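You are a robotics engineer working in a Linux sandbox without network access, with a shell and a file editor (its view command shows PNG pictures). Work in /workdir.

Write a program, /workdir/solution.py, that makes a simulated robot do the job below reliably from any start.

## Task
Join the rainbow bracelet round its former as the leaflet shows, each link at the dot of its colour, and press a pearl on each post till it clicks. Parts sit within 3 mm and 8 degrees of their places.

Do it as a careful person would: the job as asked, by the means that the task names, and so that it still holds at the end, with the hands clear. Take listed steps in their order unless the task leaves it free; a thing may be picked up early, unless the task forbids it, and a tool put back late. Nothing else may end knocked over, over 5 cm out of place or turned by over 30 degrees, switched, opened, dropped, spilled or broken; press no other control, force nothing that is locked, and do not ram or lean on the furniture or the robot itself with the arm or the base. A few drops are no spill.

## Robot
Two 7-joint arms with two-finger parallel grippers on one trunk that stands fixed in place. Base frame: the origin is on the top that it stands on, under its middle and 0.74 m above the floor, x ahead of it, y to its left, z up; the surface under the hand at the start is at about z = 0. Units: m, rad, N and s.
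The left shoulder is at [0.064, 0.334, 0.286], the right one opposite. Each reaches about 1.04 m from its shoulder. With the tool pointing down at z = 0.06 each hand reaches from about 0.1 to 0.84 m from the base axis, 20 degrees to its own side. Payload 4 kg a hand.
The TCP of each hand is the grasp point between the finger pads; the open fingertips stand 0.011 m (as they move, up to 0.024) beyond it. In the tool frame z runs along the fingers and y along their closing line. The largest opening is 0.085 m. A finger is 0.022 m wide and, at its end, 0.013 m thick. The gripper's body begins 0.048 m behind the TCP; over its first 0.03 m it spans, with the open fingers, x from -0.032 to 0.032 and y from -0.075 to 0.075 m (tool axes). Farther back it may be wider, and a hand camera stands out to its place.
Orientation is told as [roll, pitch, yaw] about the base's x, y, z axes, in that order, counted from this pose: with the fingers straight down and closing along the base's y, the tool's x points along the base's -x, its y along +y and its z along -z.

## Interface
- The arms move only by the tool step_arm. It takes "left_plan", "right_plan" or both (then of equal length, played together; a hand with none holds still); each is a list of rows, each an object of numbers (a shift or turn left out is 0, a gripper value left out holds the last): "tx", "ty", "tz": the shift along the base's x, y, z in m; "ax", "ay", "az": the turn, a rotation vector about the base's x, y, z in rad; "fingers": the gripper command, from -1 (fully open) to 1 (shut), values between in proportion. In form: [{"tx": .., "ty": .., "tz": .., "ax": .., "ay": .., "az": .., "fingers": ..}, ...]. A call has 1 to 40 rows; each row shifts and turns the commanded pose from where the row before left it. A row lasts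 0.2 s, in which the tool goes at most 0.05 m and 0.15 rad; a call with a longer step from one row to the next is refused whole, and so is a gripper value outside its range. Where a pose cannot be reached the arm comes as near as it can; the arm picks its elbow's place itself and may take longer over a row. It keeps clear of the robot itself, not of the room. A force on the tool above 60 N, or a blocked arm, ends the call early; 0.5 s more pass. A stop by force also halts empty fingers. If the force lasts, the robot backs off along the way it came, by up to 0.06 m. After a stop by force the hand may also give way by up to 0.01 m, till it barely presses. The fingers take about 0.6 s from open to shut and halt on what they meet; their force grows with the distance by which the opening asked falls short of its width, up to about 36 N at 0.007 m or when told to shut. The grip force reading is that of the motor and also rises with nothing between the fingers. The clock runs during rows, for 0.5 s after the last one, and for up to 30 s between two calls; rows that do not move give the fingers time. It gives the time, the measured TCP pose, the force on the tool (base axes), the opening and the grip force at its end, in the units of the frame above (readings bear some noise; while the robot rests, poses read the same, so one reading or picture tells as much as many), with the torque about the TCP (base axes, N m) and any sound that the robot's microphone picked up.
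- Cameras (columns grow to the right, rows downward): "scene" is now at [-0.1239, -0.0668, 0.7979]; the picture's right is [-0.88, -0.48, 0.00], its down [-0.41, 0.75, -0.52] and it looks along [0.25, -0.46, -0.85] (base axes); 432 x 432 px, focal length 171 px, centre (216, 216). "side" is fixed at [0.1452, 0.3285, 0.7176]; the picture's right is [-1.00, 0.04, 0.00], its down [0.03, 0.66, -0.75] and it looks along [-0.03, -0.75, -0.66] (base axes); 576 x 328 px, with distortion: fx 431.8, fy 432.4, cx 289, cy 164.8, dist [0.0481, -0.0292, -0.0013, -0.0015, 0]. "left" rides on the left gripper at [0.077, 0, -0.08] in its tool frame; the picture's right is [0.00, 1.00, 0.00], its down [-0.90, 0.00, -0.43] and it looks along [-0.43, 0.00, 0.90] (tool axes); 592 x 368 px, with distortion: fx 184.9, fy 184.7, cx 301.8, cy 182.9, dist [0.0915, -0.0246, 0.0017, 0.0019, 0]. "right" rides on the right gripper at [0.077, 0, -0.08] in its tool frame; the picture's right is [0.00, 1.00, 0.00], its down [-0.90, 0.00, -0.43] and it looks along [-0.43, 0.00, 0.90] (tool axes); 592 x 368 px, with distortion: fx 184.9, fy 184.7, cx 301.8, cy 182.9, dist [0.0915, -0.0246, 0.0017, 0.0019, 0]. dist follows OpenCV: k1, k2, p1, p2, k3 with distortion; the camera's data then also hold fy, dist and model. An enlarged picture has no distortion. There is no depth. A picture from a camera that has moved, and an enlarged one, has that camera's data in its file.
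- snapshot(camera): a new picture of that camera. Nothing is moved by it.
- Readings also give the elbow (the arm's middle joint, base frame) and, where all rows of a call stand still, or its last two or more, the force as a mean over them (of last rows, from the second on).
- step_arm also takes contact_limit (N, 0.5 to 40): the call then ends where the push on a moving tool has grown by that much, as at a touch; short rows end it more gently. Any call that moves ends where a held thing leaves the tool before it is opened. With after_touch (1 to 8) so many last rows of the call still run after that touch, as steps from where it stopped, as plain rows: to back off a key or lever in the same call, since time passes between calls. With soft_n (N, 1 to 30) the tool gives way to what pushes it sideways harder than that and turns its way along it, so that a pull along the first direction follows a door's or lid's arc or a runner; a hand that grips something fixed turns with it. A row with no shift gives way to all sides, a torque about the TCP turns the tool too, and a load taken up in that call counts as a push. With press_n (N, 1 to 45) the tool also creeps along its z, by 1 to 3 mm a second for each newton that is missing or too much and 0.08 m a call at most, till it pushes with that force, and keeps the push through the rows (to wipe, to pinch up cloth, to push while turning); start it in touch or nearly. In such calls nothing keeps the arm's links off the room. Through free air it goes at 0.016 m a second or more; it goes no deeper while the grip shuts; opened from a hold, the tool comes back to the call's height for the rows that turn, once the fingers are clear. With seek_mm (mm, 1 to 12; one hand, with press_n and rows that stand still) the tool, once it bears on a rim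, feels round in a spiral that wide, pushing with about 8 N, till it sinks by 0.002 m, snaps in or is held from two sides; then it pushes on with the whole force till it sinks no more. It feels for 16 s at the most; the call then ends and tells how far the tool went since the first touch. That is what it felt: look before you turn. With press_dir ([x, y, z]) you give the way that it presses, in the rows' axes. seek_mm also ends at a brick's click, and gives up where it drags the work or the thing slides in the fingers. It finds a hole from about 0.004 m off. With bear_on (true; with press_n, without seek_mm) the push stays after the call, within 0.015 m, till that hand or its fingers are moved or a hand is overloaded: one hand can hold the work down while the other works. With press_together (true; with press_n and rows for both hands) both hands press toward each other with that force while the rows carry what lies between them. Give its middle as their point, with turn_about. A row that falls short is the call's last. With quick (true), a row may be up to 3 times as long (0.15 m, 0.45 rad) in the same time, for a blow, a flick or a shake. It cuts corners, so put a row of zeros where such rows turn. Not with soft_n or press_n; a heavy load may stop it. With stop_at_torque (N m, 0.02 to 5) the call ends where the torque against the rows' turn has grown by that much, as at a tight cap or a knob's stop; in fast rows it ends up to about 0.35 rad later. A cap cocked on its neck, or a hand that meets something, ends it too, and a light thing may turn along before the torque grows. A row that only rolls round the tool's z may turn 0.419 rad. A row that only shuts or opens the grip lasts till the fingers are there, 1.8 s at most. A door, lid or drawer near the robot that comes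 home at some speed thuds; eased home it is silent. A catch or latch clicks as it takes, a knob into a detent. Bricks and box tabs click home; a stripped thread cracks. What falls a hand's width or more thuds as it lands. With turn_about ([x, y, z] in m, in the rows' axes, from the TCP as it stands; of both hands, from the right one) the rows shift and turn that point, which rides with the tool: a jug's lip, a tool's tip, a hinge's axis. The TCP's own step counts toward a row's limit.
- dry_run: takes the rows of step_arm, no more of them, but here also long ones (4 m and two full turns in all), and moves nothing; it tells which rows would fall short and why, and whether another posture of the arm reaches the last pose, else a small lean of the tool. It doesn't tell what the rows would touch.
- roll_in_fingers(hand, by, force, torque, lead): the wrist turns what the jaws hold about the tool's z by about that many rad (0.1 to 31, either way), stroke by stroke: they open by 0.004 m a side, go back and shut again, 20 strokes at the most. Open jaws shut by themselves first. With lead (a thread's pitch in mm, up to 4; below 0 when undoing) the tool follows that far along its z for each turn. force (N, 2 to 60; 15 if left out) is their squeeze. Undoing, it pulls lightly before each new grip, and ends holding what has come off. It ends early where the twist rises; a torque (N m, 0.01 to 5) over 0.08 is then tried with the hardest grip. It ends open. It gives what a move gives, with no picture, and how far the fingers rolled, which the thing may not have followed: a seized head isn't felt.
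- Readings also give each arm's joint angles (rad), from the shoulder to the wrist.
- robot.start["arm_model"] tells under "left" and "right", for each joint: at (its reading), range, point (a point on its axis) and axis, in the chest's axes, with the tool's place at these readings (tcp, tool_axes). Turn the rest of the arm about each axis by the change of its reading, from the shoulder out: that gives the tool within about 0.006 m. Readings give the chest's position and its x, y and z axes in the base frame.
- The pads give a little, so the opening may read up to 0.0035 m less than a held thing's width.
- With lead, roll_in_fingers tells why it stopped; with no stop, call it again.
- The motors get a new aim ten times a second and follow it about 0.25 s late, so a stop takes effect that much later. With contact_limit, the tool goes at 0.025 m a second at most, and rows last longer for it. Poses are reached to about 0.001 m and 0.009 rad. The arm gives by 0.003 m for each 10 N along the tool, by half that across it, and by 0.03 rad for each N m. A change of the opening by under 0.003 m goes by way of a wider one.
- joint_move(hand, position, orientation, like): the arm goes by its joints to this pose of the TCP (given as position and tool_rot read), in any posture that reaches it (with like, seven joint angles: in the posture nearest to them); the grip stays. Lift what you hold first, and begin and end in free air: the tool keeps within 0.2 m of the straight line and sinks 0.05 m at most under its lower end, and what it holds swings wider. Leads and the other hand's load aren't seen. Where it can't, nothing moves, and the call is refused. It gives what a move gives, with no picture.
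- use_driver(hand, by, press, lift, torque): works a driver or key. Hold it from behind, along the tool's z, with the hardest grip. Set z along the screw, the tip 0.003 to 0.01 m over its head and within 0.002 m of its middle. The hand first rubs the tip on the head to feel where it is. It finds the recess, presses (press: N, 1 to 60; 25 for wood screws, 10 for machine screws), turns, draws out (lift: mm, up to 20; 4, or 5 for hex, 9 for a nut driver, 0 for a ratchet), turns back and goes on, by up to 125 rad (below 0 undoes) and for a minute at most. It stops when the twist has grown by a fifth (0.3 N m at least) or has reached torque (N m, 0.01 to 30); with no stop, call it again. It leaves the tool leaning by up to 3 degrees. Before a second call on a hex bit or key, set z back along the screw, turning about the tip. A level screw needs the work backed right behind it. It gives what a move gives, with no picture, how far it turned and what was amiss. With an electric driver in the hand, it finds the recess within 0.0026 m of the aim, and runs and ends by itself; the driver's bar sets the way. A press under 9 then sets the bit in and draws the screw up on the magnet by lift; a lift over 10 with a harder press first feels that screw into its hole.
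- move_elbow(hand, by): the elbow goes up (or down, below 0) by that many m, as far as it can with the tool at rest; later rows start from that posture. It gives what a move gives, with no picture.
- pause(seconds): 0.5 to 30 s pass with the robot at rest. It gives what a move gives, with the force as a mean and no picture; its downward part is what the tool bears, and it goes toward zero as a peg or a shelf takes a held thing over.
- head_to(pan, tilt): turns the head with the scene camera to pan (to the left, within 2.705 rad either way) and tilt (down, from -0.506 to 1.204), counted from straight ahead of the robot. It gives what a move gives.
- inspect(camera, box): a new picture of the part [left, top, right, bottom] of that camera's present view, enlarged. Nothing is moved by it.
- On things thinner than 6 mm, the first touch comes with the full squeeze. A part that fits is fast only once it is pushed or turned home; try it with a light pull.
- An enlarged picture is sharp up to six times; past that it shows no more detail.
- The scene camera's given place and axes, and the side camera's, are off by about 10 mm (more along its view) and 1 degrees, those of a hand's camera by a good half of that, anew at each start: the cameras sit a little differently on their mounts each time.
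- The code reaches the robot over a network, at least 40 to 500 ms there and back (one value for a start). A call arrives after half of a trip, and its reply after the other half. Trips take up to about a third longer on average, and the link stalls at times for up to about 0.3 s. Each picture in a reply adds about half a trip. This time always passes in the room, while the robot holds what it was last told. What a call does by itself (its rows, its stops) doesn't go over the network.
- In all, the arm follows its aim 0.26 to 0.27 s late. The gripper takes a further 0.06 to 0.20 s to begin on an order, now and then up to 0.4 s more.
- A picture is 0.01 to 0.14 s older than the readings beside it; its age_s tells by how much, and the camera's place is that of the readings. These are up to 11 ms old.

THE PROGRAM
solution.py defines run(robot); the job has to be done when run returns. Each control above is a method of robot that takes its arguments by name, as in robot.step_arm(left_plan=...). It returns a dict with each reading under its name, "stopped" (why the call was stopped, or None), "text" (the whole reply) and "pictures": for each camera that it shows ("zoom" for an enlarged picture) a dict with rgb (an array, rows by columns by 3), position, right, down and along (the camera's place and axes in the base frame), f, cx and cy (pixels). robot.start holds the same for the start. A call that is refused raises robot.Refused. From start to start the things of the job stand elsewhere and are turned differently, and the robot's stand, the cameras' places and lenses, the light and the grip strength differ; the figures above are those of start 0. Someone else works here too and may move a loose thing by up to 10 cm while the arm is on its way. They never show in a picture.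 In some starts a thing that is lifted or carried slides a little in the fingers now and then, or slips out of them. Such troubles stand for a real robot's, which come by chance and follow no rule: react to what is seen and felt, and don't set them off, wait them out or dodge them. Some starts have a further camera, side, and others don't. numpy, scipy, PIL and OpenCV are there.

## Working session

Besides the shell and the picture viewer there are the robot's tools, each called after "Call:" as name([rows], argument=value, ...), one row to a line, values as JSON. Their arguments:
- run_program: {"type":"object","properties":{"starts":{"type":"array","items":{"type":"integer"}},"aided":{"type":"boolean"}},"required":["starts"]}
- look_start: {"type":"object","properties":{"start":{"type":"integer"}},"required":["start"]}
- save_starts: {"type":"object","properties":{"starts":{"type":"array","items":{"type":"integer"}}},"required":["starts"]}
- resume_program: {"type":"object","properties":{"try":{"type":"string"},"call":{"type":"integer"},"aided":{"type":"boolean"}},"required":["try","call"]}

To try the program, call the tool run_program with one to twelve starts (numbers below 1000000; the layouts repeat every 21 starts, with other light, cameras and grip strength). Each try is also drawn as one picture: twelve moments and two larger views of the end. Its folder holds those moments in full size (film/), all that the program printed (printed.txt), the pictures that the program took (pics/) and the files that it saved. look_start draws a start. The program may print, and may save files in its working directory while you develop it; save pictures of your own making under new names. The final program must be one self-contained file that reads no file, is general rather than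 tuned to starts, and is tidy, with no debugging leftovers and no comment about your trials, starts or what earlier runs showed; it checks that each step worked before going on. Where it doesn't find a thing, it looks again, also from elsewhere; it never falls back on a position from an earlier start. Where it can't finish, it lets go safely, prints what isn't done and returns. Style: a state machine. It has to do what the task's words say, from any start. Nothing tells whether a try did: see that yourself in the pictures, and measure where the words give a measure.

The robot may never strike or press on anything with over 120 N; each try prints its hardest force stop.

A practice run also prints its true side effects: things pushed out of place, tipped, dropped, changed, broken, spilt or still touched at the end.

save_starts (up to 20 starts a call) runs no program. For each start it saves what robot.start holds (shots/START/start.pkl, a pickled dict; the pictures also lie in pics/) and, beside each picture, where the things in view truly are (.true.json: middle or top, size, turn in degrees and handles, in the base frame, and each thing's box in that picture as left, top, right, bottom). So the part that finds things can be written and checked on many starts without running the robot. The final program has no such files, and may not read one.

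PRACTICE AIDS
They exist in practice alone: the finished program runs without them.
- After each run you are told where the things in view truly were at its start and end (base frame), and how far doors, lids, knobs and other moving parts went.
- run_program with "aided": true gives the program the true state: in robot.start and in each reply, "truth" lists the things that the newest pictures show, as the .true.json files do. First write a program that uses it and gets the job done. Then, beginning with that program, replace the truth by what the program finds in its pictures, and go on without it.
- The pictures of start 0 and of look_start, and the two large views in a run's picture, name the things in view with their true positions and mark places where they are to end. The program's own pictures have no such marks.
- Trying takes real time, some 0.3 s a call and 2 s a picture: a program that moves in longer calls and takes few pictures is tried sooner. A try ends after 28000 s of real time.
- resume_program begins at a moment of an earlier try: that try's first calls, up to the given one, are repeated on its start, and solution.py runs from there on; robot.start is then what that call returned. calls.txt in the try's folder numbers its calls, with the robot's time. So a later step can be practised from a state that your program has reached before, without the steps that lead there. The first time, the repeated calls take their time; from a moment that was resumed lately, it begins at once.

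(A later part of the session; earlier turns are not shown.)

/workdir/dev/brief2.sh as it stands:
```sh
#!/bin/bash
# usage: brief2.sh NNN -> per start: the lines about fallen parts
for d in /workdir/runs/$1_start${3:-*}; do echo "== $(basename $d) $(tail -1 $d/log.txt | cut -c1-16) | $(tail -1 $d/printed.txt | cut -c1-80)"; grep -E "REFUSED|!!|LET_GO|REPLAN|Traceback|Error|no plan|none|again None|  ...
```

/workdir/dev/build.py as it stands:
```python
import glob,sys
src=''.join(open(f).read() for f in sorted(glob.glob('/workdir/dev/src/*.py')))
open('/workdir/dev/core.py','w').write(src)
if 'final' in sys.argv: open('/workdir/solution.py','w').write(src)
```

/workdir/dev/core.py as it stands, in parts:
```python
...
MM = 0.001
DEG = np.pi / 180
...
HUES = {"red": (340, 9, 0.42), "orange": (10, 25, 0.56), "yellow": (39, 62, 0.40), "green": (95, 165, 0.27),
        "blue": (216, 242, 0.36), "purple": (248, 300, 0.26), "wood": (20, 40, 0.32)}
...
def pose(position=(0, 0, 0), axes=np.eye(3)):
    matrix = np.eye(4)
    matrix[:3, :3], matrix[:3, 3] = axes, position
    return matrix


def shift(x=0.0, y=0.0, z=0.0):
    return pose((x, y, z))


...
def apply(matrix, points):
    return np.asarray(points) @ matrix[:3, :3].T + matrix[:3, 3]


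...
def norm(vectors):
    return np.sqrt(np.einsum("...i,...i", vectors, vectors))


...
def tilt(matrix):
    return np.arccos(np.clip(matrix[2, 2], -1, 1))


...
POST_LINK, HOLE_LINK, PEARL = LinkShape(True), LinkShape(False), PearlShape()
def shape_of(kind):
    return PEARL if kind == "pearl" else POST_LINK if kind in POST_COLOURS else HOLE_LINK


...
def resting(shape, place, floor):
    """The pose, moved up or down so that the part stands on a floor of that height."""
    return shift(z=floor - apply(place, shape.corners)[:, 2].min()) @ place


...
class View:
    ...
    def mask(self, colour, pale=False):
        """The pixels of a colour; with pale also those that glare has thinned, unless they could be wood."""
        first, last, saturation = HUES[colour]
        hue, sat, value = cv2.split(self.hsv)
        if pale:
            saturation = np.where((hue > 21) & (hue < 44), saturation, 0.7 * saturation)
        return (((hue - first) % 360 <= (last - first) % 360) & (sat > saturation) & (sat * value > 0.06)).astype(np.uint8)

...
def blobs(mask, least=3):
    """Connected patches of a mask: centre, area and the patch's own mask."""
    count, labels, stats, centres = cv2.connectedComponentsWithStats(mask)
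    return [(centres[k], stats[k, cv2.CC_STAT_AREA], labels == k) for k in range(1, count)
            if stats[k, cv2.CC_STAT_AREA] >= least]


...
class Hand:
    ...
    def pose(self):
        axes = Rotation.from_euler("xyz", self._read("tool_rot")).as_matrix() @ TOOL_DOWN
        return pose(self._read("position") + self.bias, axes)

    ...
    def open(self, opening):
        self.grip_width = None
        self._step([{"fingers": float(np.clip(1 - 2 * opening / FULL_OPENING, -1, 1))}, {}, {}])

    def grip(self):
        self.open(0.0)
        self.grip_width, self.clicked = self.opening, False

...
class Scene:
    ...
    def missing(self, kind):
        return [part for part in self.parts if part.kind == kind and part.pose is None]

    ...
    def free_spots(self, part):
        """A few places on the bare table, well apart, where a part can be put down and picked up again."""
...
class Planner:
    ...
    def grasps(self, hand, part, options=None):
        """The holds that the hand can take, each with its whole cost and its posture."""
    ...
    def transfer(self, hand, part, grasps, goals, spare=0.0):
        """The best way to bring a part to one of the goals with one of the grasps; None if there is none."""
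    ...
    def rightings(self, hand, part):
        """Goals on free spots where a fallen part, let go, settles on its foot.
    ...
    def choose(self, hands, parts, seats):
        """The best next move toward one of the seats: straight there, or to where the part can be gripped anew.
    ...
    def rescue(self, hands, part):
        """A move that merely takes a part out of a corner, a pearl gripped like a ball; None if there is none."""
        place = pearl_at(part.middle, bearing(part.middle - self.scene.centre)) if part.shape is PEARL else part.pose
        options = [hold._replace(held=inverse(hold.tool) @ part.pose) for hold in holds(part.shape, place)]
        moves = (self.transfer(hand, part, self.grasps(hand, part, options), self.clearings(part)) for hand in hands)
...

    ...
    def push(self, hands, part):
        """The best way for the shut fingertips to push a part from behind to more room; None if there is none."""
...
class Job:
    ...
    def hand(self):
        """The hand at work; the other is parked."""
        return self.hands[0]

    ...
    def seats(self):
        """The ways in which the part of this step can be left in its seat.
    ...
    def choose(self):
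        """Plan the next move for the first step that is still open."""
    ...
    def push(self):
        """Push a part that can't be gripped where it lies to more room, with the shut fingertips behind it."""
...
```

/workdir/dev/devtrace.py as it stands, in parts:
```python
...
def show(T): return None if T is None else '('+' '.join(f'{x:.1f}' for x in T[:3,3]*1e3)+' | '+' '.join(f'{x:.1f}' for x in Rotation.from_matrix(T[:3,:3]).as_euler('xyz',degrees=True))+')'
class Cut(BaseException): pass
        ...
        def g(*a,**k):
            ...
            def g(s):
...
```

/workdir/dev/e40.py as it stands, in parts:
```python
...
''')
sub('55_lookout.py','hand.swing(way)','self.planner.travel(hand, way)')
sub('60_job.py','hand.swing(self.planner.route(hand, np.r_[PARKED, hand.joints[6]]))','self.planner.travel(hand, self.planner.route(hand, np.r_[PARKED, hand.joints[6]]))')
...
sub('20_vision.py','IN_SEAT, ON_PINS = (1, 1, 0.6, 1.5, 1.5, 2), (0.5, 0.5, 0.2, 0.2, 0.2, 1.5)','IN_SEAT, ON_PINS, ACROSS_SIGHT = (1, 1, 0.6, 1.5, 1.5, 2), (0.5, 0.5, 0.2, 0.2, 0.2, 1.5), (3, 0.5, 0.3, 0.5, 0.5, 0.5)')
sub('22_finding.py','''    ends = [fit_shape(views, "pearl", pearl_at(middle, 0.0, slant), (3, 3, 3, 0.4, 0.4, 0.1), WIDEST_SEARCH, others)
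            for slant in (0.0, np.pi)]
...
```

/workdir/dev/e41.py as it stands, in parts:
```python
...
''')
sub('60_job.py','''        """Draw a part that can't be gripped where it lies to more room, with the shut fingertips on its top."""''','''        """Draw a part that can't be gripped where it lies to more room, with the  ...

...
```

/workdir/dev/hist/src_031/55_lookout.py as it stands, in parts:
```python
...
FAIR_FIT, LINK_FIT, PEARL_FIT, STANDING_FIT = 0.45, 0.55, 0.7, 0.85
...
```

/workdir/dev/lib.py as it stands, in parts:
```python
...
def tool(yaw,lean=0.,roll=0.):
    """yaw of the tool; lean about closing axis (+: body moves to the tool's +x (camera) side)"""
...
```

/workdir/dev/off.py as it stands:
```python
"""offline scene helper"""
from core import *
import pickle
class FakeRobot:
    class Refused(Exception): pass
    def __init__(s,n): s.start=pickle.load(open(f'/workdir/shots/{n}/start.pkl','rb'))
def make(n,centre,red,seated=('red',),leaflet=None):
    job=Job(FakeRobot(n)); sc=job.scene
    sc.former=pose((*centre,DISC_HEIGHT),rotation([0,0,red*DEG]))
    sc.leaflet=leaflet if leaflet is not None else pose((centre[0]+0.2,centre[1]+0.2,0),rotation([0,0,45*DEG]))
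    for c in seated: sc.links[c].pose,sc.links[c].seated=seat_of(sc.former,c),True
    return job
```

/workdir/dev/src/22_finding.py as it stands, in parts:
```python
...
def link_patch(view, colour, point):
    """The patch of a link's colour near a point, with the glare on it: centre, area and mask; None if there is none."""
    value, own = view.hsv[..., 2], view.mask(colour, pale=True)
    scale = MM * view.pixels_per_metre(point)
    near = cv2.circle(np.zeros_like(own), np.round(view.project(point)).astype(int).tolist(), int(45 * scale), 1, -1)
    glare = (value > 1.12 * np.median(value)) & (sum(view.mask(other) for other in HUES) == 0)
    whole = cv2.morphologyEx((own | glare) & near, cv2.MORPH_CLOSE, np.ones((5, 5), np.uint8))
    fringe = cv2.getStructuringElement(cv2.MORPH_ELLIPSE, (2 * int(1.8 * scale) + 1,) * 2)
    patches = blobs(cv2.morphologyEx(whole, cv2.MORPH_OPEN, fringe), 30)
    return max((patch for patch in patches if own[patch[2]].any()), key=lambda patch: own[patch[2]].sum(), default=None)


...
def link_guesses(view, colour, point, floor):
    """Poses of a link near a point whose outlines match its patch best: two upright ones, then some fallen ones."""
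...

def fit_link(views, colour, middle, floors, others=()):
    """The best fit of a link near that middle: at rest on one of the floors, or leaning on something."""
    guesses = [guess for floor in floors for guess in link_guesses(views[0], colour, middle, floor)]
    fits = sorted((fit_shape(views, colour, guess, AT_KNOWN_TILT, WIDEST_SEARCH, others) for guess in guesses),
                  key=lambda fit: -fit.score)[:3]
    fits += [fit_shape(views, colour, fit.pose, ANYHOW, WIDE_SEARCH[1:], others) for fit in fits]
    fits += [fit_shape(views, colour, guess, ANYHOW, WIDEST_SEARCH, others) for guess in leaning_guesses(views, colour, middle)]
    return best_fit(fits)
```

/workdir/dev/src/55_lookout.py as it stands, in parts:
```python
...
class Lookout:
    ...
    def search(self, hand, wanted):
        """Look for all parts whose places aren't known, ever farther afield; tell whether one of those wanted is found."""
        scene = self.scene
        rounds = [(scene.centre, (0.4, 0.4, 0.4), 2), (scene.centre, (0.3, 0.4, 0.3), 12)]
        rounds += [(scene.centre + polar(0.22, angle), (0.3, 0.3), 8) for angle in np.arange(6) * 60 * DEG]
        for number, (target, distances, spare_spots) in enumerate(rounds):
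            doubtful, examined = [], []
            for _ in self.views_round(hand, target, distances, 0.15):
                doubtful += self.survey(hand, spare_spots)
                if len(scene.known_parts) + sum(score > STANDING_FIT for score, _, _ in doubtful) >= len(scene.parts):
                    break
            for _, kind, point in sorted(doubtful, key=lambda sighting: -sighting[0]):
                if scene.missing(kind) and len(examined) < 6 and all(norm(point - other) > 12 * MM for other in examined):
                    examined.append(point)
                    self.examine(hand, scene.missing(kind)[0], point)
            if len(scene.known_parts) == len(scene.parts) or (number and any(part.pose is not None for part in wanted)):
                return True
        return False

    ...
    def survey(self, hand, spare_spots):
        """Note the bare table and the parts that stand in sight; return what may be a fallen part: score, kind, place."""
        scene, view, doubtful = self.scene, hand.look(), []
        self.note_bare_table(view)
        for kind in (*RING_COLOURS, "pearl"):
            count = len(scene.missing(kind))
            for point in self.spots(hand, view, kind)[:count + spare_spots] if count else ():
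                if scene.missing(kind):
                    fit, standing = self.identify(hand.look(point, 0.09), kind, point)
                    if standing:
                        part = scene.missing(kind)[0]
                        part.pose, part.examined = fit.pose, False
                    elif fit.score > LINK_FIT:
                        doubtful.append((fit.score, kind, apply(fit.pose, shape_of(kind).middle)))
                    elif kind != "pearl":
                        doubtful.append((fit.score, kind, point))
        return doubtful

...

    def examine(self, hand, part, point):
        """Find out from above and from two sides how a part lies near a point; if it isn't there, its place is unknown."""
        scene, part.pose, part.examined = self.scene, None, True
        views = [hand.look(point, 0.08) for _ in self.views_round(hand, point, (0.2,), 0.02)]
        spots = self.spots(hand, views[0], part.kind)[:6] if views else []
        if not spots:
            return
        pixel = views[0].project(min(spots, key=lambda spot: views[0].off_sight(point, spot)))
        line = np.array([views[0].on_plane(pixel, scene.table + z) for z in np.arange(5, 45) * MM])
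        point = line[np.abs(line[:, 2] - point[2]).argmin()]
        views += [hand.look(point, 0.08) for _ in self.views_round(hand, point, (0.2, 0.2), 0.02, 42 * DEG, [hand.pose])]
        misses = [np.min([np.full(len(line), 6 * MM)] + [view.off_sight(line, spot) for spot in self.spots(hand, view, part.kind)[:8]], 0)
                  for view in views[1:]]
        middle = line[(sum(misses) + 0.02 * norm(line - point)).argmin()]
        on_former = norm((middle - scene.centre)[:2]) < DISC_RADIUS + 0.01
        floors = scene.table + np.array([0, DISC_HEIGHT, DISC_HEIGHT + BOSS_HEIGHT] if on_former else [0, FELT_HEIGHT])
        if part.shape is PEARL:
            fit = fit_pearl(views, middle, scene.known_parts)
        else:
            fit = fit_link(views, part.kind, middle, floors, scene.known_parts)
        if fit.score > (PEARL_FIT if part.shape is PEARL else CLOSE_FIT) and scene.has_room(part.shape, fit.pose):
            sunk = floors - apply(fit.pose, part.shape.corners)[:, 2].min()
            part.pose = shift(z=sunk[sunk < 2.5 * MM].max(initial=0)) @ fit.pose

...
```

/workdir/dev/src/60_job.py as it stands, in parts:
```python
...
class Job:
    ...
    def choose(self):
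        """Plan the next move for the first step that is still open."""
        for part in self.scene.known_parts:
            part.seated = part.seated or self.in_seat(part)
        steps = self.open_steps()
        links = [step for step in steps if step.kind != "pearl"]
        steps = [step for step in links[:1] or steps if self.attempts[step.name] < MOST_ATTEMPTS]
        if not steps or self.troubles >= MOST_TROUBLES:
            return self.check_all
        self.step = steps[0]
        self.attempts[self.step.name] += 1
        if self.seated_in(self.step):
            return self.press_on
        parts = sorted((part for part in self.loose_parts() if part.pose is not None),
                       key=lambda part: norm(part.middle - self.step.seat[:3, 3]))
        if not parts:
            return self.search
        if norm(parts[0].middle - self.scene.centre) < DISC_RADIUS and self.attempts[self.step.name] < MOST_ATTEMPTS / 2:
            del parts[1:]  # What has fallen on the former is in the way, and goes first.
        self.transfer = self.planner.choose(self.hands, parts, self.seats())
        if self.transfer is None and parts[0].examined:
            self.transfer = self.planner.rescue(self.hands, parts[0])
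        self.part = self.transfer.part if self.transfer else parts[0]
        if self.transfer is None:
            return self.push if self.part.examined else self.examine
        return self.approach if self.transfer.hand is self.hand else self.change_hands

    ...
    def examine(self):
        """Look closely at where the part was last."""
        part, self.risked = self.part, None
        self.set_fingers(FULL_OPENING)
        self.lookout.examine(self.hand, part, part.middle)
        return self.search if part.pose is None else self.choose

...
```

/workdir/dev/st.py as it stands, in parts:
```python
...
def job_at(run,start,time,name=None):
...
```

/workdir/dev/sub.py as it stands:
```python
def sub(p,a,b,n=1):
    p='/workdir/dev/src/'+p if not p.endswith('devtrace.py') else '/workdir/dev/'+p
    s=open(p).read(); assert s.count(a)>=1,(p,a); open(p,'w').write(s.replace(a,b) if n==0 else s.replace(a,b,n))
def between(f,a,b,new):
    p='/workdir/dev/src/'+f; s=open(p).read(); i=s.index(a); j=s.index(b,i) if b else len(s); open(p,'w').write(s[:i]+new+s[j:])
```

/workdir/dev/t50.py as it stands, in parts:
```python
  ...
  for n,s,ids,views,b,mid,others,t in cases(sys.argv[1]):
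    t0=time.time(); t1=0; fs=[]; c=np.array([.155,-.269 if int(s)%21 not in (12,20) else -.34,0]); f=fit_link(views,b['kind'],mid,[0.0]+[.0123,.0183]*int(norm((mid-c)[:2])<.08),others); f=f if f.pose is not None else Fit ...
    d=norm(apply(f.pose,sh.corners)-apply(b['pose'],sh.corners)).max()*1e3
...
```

View /workdir/my/a.png

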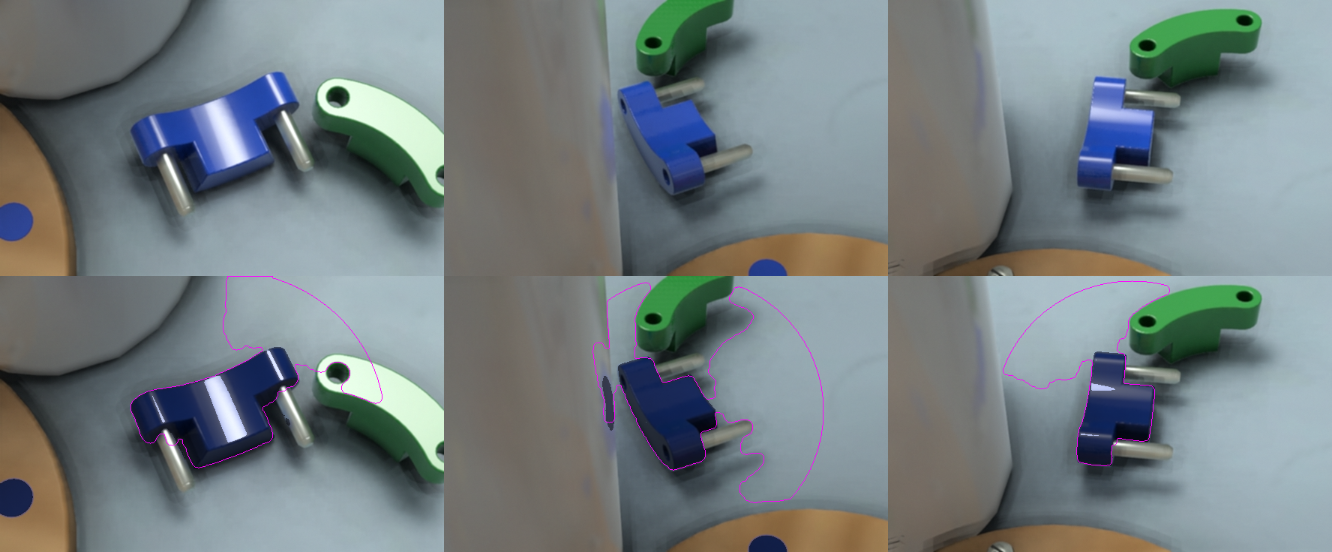

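```bash
cd /workdir/dev && python3 - <<'EOF'
from sub import *
sub('22_finding.py','''    glare = (value > 1.12 * np.median(value)) & (sum(view.mask(other) for other in HUES) == 0)
    whole = cv2.morphologyEx((own | glare) & near, cv2.MORPH_CLOSE, np.ones((5, 5), np.uint8))
    fringe = cv2.getStructuringElement(cv2.MORPH_ELLIPSE, (2 * int(1.8 * scale) + 1,) * 2)
    patches = blobs(cv2.morphologyEx(whole, cv2.MORPH_OPEN, fringe), 30)
''','''    bright = (value > 1.12 * np.median(value)) & (sum(view.mask(other) for other in HUES) == 0)
    _, labels, stats, _ = cv2.connectedComponentsWithStats(bright.astype(np.uint8))
    glare = bright & (stats[labels, cv2.CC_STAT_AREA] < 750 * scale ** 2)
    whole = cv2.morphologyEx((own | glare) & near, cv2.MORPH_CLOSE, np.ones((5, 5), np.uint8))
    fringe = cv2.getStructuringElement(cv2.MORPH_ELLIPSE, (2 * int(1.8 * scale) + 1,) * 2)
    patches = blobs(cv2.morphologyEx(whole, cv2.MORPH_OPEN, fringe), 30)
''')
sub('22_finding.py','''def fit_link(views, colour, middle, floors, others=()):
    """The best fit of a link near that middle: at rest on one of the floors, or leaning on something."""
    guesses = [guess for floor in floors for guess in link_guesses(views[0], colour, middle, floor)]
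''','''def fit_link(views, colour, expected, floors, others=()):
    """The best fit of a link near where it is expected: as expected, at rest on one of the floors, or leaning on something."""
    middle = apply(expected, shape_of(colour).middle)
    guesses = [expected] + [guess for floor in floors for guess in link_guesses(views[0], colour, middle, floor)]
''')
sub('55_lookout.py','''    def examine(self, hand, part, point):
        """Find out from above and from two sides how a part lies near a point; if it isn't there, its place is unknown."""
        scene, part.pose, part.examined = self.scene, None, True
''','''    def examine(self, hand, part, expected):
        """Find out from above and from two sides how a part lies near a pose; if it isn't there, its place is unknown."""
        scene, part.pose, part.examined = self.scene, None, True
        point = centre = apply(expected, part.shape.middle)
''')
sub('55_lookout.py','fit = fit_link(views, part.kind, middle, floors, scene.known_parts)','fit = fit_link(views, part.kind, shift(*middle - centre) @ expected, floors, scene.known_parts)')
sub('55_lookout.py','''            for _, kind, point in sorted(doubtful, key=lambda sighting: -sighting[0]):
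                if scene''','''            for _, kind, place in sorted(doubtful, key=lambda sighting: -sighting[0]):
                point = apply(place, shape_of(kind).middle)
                if scene''')
sub('55_lookout.py','self.examine(hand, scene.missing(kind)[0], point)','self.examine(hand, scene.missing(kind)[0], place)')
sub('55_lookout.py','''                    elif fit.score > LINK_FIT:
                        doubtful.append((fit.score, kind, apply(fit.pose, shape_of(kind).middle)))
                    elif kind != "pearl":
                        doubtful.append((fit.score, kind, point))''','''                    elif fit.score > LINK_FIT:
                        doubtful.append((fit.score, kind, fit.pose))
                    elif kind != "pearl":
                        doubtful.append((fit.score, kind, pose(point - shape_of(kind).middle)))''')
sub('55_lookout.py','score, kind, place."""','score, kind, pose."""')
sub('60_job.py','self.lookout.examine(self.hand, part, part.middle)','self.lookout.examine(self.hand, part, part.pose)')
s=open('t50.py').read().replace("fit_link(views,b['kind'],mid,","fit_link(views,b['kind'],pose(mid-shape_of(b['kind']).middle),"); open('t50.py','w').write(s)
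EOF
grep -n "'examine'" devtrace.py | cut -c1-420; python3 build.py; (python3 t50.py 037 > /tmp/a0 & python3 t50.py '03[46]' > /tmp/a1; wait); cat /tmp/a0 /tmp/a1 | grep -c .; cat /tmp/a0 /tmp/a1 | grep '<<<'
```

```text
79:    wrap(Lookout,'examine',lambda r,dt,s,h,part,pt: log('  examine',part.kind,np.round(pt*1e3),show(part.pose),'tilt',part.pose is not None and round(tilt(part.pose)/DEG),'best',max([round(f['score'],2) for f in D['fits'][mark[0]:]],default=0),since()[:4],truth(h,pt),f'{dt:.1f}s'))
69
037 79 45 bl old 0.17 t116 new 0.77 t89 d21 None 0/9s 0 <<<
037 79 54 bl old 0.15 t141 new 0.75 t90 d23 90 0/9s 0 <<<
037 79 60 bl old 0.17 t114 new 0.70 t90 d20 None 0/9s 0 <<<
037 79 66 bl old 0.13 t2 new 0.77 t89 d64 None 0/8s 0 <<<
037 79 73 bl old 0.12 t2 new 0.73 t90 d64 90 0/8s 0 <<<
037 79 80 bl old 0.14 t140 new 0.77 t90 d23 None 0/8s 0 <<<
037 79 86 bl old 0.13 t146 new 0.76 t90 d26 90 0/9s 0 <<<
037 79 93 bl old 0.13 t2 new 0.75 t89 d64 None 0/8s 0 <<<
037 79 112 bl old 0.16 t117 new 0.77 t89 d36 None 0/8s 0 <<<
037 79 121 bl old 0.14 t141 new 0.74 t90 d23 90 0/9s 0 <<<
037 79 127 bl old 0.15 t140 new 0.73 t90 d23 90 0/9s 0 <<<
037 79 133 bl old 0.14 t117 new 0.74 t90 d37 None 0/9s 0 <<<
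037 79 140 bl old 0.15 t73 new 0.76 t89 d39 None 0/9s 0 <<<
037 79 147 bl old 0.16 t74 new 0.75 t90 d38 None 0/9s 0 <<<
037 79 153 bl old 0.16 t113 new 0.75 t90 d37 None 0/10s 0 <<<
037 79 160 bl old 0.13 t3 new 0.76 t90 d64 None 0/9s 0 <<<
```

```bash
cd /workdir/dev && sed -i "79s/np.round(pt\*1e3)/np.round(apply(pt,part.shape.middle)*1e3)/; 79s/truth(h,pt)/truth(h,apply(pt,part.shape.middle))/" devtrace.py && cat > t59.py <<'EOF'
from st import *
job=job_at('037',79,237.7); sc=job.scene; P=job.planner; p=sc.links['blue']
p.pose=resting(POST_LINK,pose((.0413,-.2604,.0101),Rotation.from_euler('xyz',[-84.9,89.6,-1.3],degrees=True).as_matrix()),0); p.examined=True
print(np.round(p.middle*1e3),sc.links['green'].pose is not None)
t=P.choose(job.hands,[p],job.seats()) or P.rescue(job.hands,p); print(t and (t.hand.side,t.cost,show(t.hold.tool),t.hold.grip.width))
r=P.push(job.hands,p); print(r and (r.hand.side,show(r.tool),np.round(r.stroke*1e3),r.cost))
EOF
python3 t59.py; cd ..; for s in 73 78; do dev/brief2.sh 037 60 $s | grep -vE "no plan|none|PUSH|DRAG" | cut -c1-135; done; awk '$1>=940 && $1<=1045' runs/037_start77/log.txt | grep -E "feel|fingers|plan|again|gripped" | cut -c1-140
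```

```text
[  42. -250.    8.] True
None
None
== 037_start73 1421.3 c688 END | The bracelet is finished.
  85.7 !! Hindered forced drop
 152.3 plan left STAGE (96.0 -148.9 -0.1) w14 tilt 0 lean -30 drop 0 cost 3.52 1.3s
 357.3 !! Hindered forced drop
 409.4 examine pearl [ 176. -258.   18.] (175.7 -257.7 30.3) tilt 180 best 0.9 [('pe', [0.175, -0.258, 0.024], 180)] 4.7s
 409.4 sweep left (164.9 -256.3 54.4) [ -6. -10.   0.] cost 6.1 2.2s
 472.5 examine pearl [ 171. -266.   25.] (177.1 -261.0 29.8) tilt 180 best 0.9 [('pe', [0.177, -0.261, 0.024], 180)] 4.2s
 472.5 sweep left (167.2 -258.9 54.3) [ -6. -10.   0.] cost 5.3 2.2s
 542.9 examine pearl [ 172. -269.   24.] (179.2 -264.8 30.0) tilt 180 best 0.89 [('pe', [0.179, -0.265, 0.024], 179)] 4.2s
 542.9 sweep left (166.3 -256.3 52.6) [-21. -12.   0.] cost 4.6 2.9s
 622.1 examine pearl [ 163. -274.   24.] (180.1 -267.6 30.4) tilt 180 best 0.89 [('pe', [0.18, -0.268, 0.024], 171)] 5.1s
 622.1 sweep left (170.7 -265.0 54.6) [-10.   6.   0.] cost 7.2 2.1s
 689.1 examine pearl [ 172. -263.   25.] (170.7 -263.4 30.4) tilt 180 best 0.94 [('pe', [0.17, -0.263, 0.024], 180)] 4.9s
 689.1 sweep left (174.4 -266.7 55.8) [-10.  -6.   0.] cost 2.8 3.9s
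 766.1 examine pearl [ 162. -268.   25.] (162.0 -268.3 30.1) tilt 180 best 0.97 [('pe', [0.162, -0.268, 0.024], 180)] 5.4s
 812.1 plan left STAGE (96.0 -168.9 11.2) w13 tilt 180 lean -30 drop 0 cost 13.44 2.5s
 861.5 examine pearl [  96. -169.    6.] (96.3 -167.5 12.0) tilt 180 best 0.96 [('pe', [0.096, -0.167, 0.006], 180)] 4.1s
 955.3 !! Hindered forced drop
1000.0 examine pearl [  98. -167.    6.] (96.3 -167.6 11.7) tilt 180 best 0.95 [('pe', [0.096, -0.167, 0.006], 180)] 4.1s
1078.1 plan left STAGE (96.0 -168.9 11.2) w13 tilt 180 lean -30 drop 0 cost 13.01 6.4s
1128.9 examine pearl [  96. -169.    6.] (98.0 -168.8 11.9) tilt 180 best 0.92 [] 4.1s
1128.9 plan left STAGE (96.0 -168.9 11.2) w13 tilt 180 lean -20 drop 0 cost 13.11 6.2s
1188.9 examine pearl [  96. -169.    6.] (95.9 -168.4 12.4) tilt 180 best 0.9 [('pe', [0.095, -0.168, 0.006], 180)] 4.0s
1188.9 plan left STAGE (36.0 -168.9 11.2) w13 tilt 180 lean -10 drop 0 cost 13.06 6.5s
1240.1 examine pearl [  36. -169.    6.] (36.7 -169.6 12.2) tilt 180 best 0.95 [] 4.1s
1240.1 plan left STAGE (96.0 -168.9 8.2) w13 tilt 105 lean -60 drop 4 cost 9.66 7.1s
1308.2 examine pearl [ 101. -169.    7.] (92.6 -168.5 6.2) tilt 85 best 0.92 [('pe', [0.098, -0.169, 0.006], 85)] 4.1s
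1308.2 plan left STAGE (96.0 -168.9 2.3) w13 tilt 30 lean -50 drop 0 cost 6.94 2.8s
1370.8 examine pearl [  98. -170.    7.] (92.3 -166.9 -0.1) tilt 0 best 0.97 [('pe', [0.092, -0.167, 0.006], 0)] 3.7s
== 037_start78 1470.5 c646 END | The bracelet is finished.
 282.2 !! Hindered forced drop
 356.5 examine yellow [ 188. -219.   23.] (188.9 -216.4 12.4) tilt 0 best 0.78 [('br', [0.189, -0.219, 0.027], 0)] 13.4s
 356.5 plan left STAGE (95.5 -168.9 0.1) w41 tilt 0 lean -10 drop 0 cost 1.54 2.1s
 582.2 !! Hindered forced drop
 931.0 !! Hindered forced drop
 993.8 examine pearl [157. -36.   5.] (157.3 -36.3 11.9) tilt 180 best 0.9 [('pe', [0.157, -0.035, 0.006], 180)] 4.5s
1044.8 sweep left (152.5 -51.2 34.9) [-12. -21.   0.] cost 9.2 2.3s
1064.1 sweep left (152.4 -50.8 35.1) [-12. -21.   0.] cost 6.3 2.5s
1143.2 examine pearl [148. -52.   6.] (148.2 -44.7 6.4) tilt 85 best 0.76 [('pe', [0.151, -0.04, 0.006], 85)] 4.1s
1143.2 sweep left (147.9 -49.7 37.1) [-12. -21.   0.] cost 4.1 2.5s
1219.2 examine pearl [141. -56.   7.] None tilt False best 0.2 [] 3.6s
1276.4 examine pearl [208. -94.   6.] (205.7 -98.8 6.4) tilt 85 best 0.85 [('pe', [0.208, -0.093, 0.006], 86)] 4.0s
1276.4 plan left STAGE (95.5 -169.4 6.5) w13 tilt 90 lean -10 drop 0 cost 8.32 1.5s
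1342.7 examine pearl [ 101. -169.    7.] (94.3 -169.2 6.4) tilt 85 best 0.88 [('pe', [0.101, -0.169, 0.006], 86)] 4.3s
1342.7 plan left STAGE (95.5 -169.4 1.6) w13 tilt 22 lean -50 drop 0 cost 6.80 2.8s
1411.2 examine pearl [  98. -169.    7.] (95.4 -170.1 0.1) tilt 0 best 0.96 [('pe', [0.096, -0.17, 0.006], 0)] 3.8s
 963.5 c534   plan left seat w13 tilt 0 lean 30 drop 0 cost 1.87 2.2s
 976.9 c538   again (233.9 -115.7 5.1 | -0.0 -0.1 150.0) was (234.2 -115.0 5.1 | -0.0 -0.0 150.0) v199 [0.96]
 980.5 c539   feel 4.0 reached True off [1.2 0.4 0.4] [ 0.1 -0.2  0.1] F [0.3 0.  0. ] open 21.7
 982.1 c540   gripped 13.0
 990.8 c545   in fingers moved [-0.2 -0.   0.1] [-0.   0.1  0. ] open 13.0 v200 [0.76]
 994.3 c547   feel 4.0 reached False off [-0.3 -0.3 16.8] [ 0.3  0.  -0.1] F [-0.6 -0.5  0.4] open 13.0
 997.1 c550   in fingers moved [-0.1 -0.   0.1] [-0.  0.  0.] open 13.0 v202 [0.76]
1000.4 c552   feel 4.0 reached False off [ 0.6  0.1 15.7] [-0.1  0.   0.2] F [ 0.1 -0.1  1.3] open 13.0
1003.3 c555   in fingers moved [-0.1 -0.   0.1] [-0.  0.  0.] open 13.0 v204 [0.76]
1006.5 c557   feel 4.0 reached False off [-0.4  0.  16.3] [-0.2 -0.1  0.2] F [ 0.3 -0.4  2.2] open 13.0
1009.4 c560   in fingers moved [-0.1 -0.   0.1] [-0.  0.  0.] open 13.0 v206 [0.76]
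1012.5 c562   feel 4.0 reached False off [ 0.1 -0.1 16. ] [-0.1 -0.1 -0.4] F [1.1 0.4 0.2] open 13.0
1015.3 c565   in fingers moved [-0.1 -0.   0.1] [-0.  0.  0.] open 13.0 v208 [0.79]
1018.6 c567   feel 4.0 reached False off [-0.2 -0.  16.3] [-0.1 -0.1  0.2] F [0.6 0.1 1. ] open 13.0
1021.4 c570   in fingers moved [-0.1  0.   0.1] [-0.  0.  0.] open 13.0 v210 [0.79]
1024.6 c572   feel 4.0 reached False off [ 0.4 -1.  16.1] [0.2 0.2 0.2] F [-0.4 -0.2  0.5] open 13.0
1027.5 c575   in fingers moved [-0.1  0.   0.1] [-0.  0.  0.] open 13.0 v212 [0.79]
1030.6 c577   feel 4.0 reached False off [-0.4  0.1 16.2] [-0.2 -0.2 -0.2] F [ 0.2 -0.5  0.9] open 13.0
1033.5 c580   in fingers moved [-0.1  0.   0.1] [-0.  0.  0.] open 13.0 v214 [0.80]
1036.7 c582   feel 4.0 reached False off [ 0.5 -0.  15.7] [ 0.2  0.1 -0.2] F [-1.   0.   0.6] open 13.0
```

```bash
cd /workdir/dev && python3 - <<'EOF'
from sub import *
sub('60_job.py','''        if self.transfer is None and parts[0].examined:
            self.transfer = self.planner.rescue(self.hands, parts[0])
''','''        if self.transfer is None and parts[0].examined:
            crowd = [part for part in self.scene.known_parts if not part.seated and part is not parts[0]
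                     and norm(part.middle - parts[0].middle) < part.shape.radius + parts[0].shape.radius + 12 * MM]
            self.transfer = next(filter(None, (self.planner.rescue(self.hands, part) for part in parts[:1] + crowd)), None)
''')
EOF
python3 build.py; cat > t59.py <<'EOF'
from st import *
job=job_at('037',79,237.7); sc=job.scene; P=job.planner; p=sc.links['blue']
p.pose=resting(POST_LINK,pose((.0413,-.2604,.0101),Rotation.from_euler('xyz',[-84.9,89.6,-1.3],degrees=True).as_matrix()),0); p.examined=True
t=P.rescue(job.hands,sc.links['green']);print(t and (t.hand.side,t.cost,show(t.hold.tool),t.hold.grip.width))
sc.links['green'].pose=None
t=P.choose(job.hands,[p],job.seats()) or P.rescue(job.hands,p); print(t and (t.hand.side,t.cost,show(t.hold.tool),t.hold.grip.width))
job=job_at('037',73,1128.9,'choose'); sc=job.scene; P=job.planner; p=job.part
print(show(p.pose),np.round(np.array(sc.free_spots(p))*1e3).tolist(),show(sc.leaflet))
for h in job.hands:
    G=P.grasps(h,p); R=P.rightings(h,p)
    print(h.side,len(G),Counter(round(np.arcsin(g.tool[2,0])/DEG) for g in G),Counter(round(tilt(g.pose)/DEG) for g in R))
    for a in (90,105,180):
        t=P.transfer(h,p,G,[g for g in R if round(tilt(g.pose)/DEG)==a]); print('  ',a,t and round(t.cost,1))
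EOF
python3 t59.py
```

```text
('left', np.float64(2.3551605806856917), '(0.3 -219.7 34.6 | -179.8 10.0 111.0)', 0.014400000000000001)
('left', np.float64(7.216935839771279), '(44.2 -232.9 32.2 | 179.5 30.0 83.4)', 0.041)
(98.0 -168.8 11.9 | 180.0 0.5 26.3) [[96.0, -169.0, -0.0], [36.0, -169.0, -0.0], [-24.0, -169.0, -0.0], [256.0, -329.0, -0.0], [236.0, -389.0, -0.0], [76.0, -109.0, -0.0], [316.0, -309.0, -0.0]] (291.1 -50.3 0.0 | 0.0 0.0 29.3)
left 490 Counter({0: 96, 10: 84, -10: 82, 20: 54, -20: 48, 30: 36, -30: 30, 40: 24, -40: 18, 50: 18}) Counter({0: 144, 12: 144, 22: 144, 30: 144, 180: 144, 90: 36, 105: 36})
   90 None
   105 13.5
   180 13.1
right 117 Counter({-40: 18, 20: 18, 30: 18, 50: 18, 40: 18, -30: 12, -20: 12, -50: 3}) Counter({0: 144, 12: 144, 22: 144, 30: 144, 180: 144, 90: 40, 105: 40})
   90 None
   105 None
   180 14.3
```

```bash
cd /workdir; cat solution.py; ls; ls dev dev/src; wc -l dev/src/*.py
```

```text
import sys; sys.path.insert(0,'/workdir/dev')
import ex5
def run(robot): ex5.run(robot,links=0.35,pearls=0.3,limit=2000,near=0.6)
dev
my
pics
runs
shots
solution.py
start0
tools_lay.py
dev:
__pycache__
brief.sh
brief2.sh
build.py
cal1.py
cal8.pkl
cal8b.pkl
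cols.py
core.py
data.py
devtrace.py
diag.py
diag2.py
dims.py
dims2.py
e1.py
e2.py
e3.py
e4.py
e40.py
e41.py
e42.py
e5.py
ex2.py
ex3.py
ex4.py
ex5.py
exp.py
fallen.py
hist
ko.py
ko2.py
ko3.py
ko_all.pkl
lay.py
lib.py
load.py
mont.py
mv.py
off.py
plantest.py
plot.py
solution_trace.py
src
st.py
sub.py
t1.py
t10.py
t11.py
t12.py
t13.py
t14.py
t15.py
t16.py
t17.py
t18.py
t19.py
t2.py
t20.py
t21.py
t22.py
t23.py
t24.py
t25.py
t26.py
t27.py
t28.py
t29.py
t3.py
t30.py
t31.py
t32.py
t4.py
t40.py
t41.py
t42.py
t43.py
t44.py
t45.py
t46.py
t47.py
t48.py
t49.py
t5.py
t50.py
t51.py
t52.py
t53.py
t54.py
t55.py
t56.py
t57.py
t58.py
t59.py
t6.py
t60.py
t7.py
t8.py
t9.py
viz.py

dev/src:
10_base.py
20_vision.py
22_finding.py
25_arm.py
30_hand.py
40_scene.py
50_planner.py
55_lookout.py
60_job.py
   304 dev/src/10_base.py
   261 dev/src/20_vision.py
   180 dev/src/22_finding.py
    69 dev/src/25_arm.py
   230 dev/src/30_hand.py
   183 dev/src/40_scene.py
   375 dev/src/50_planner.py
   218 dev/src/55_lookout.py
   424 dev/src/60_job.py
  2244 total
```

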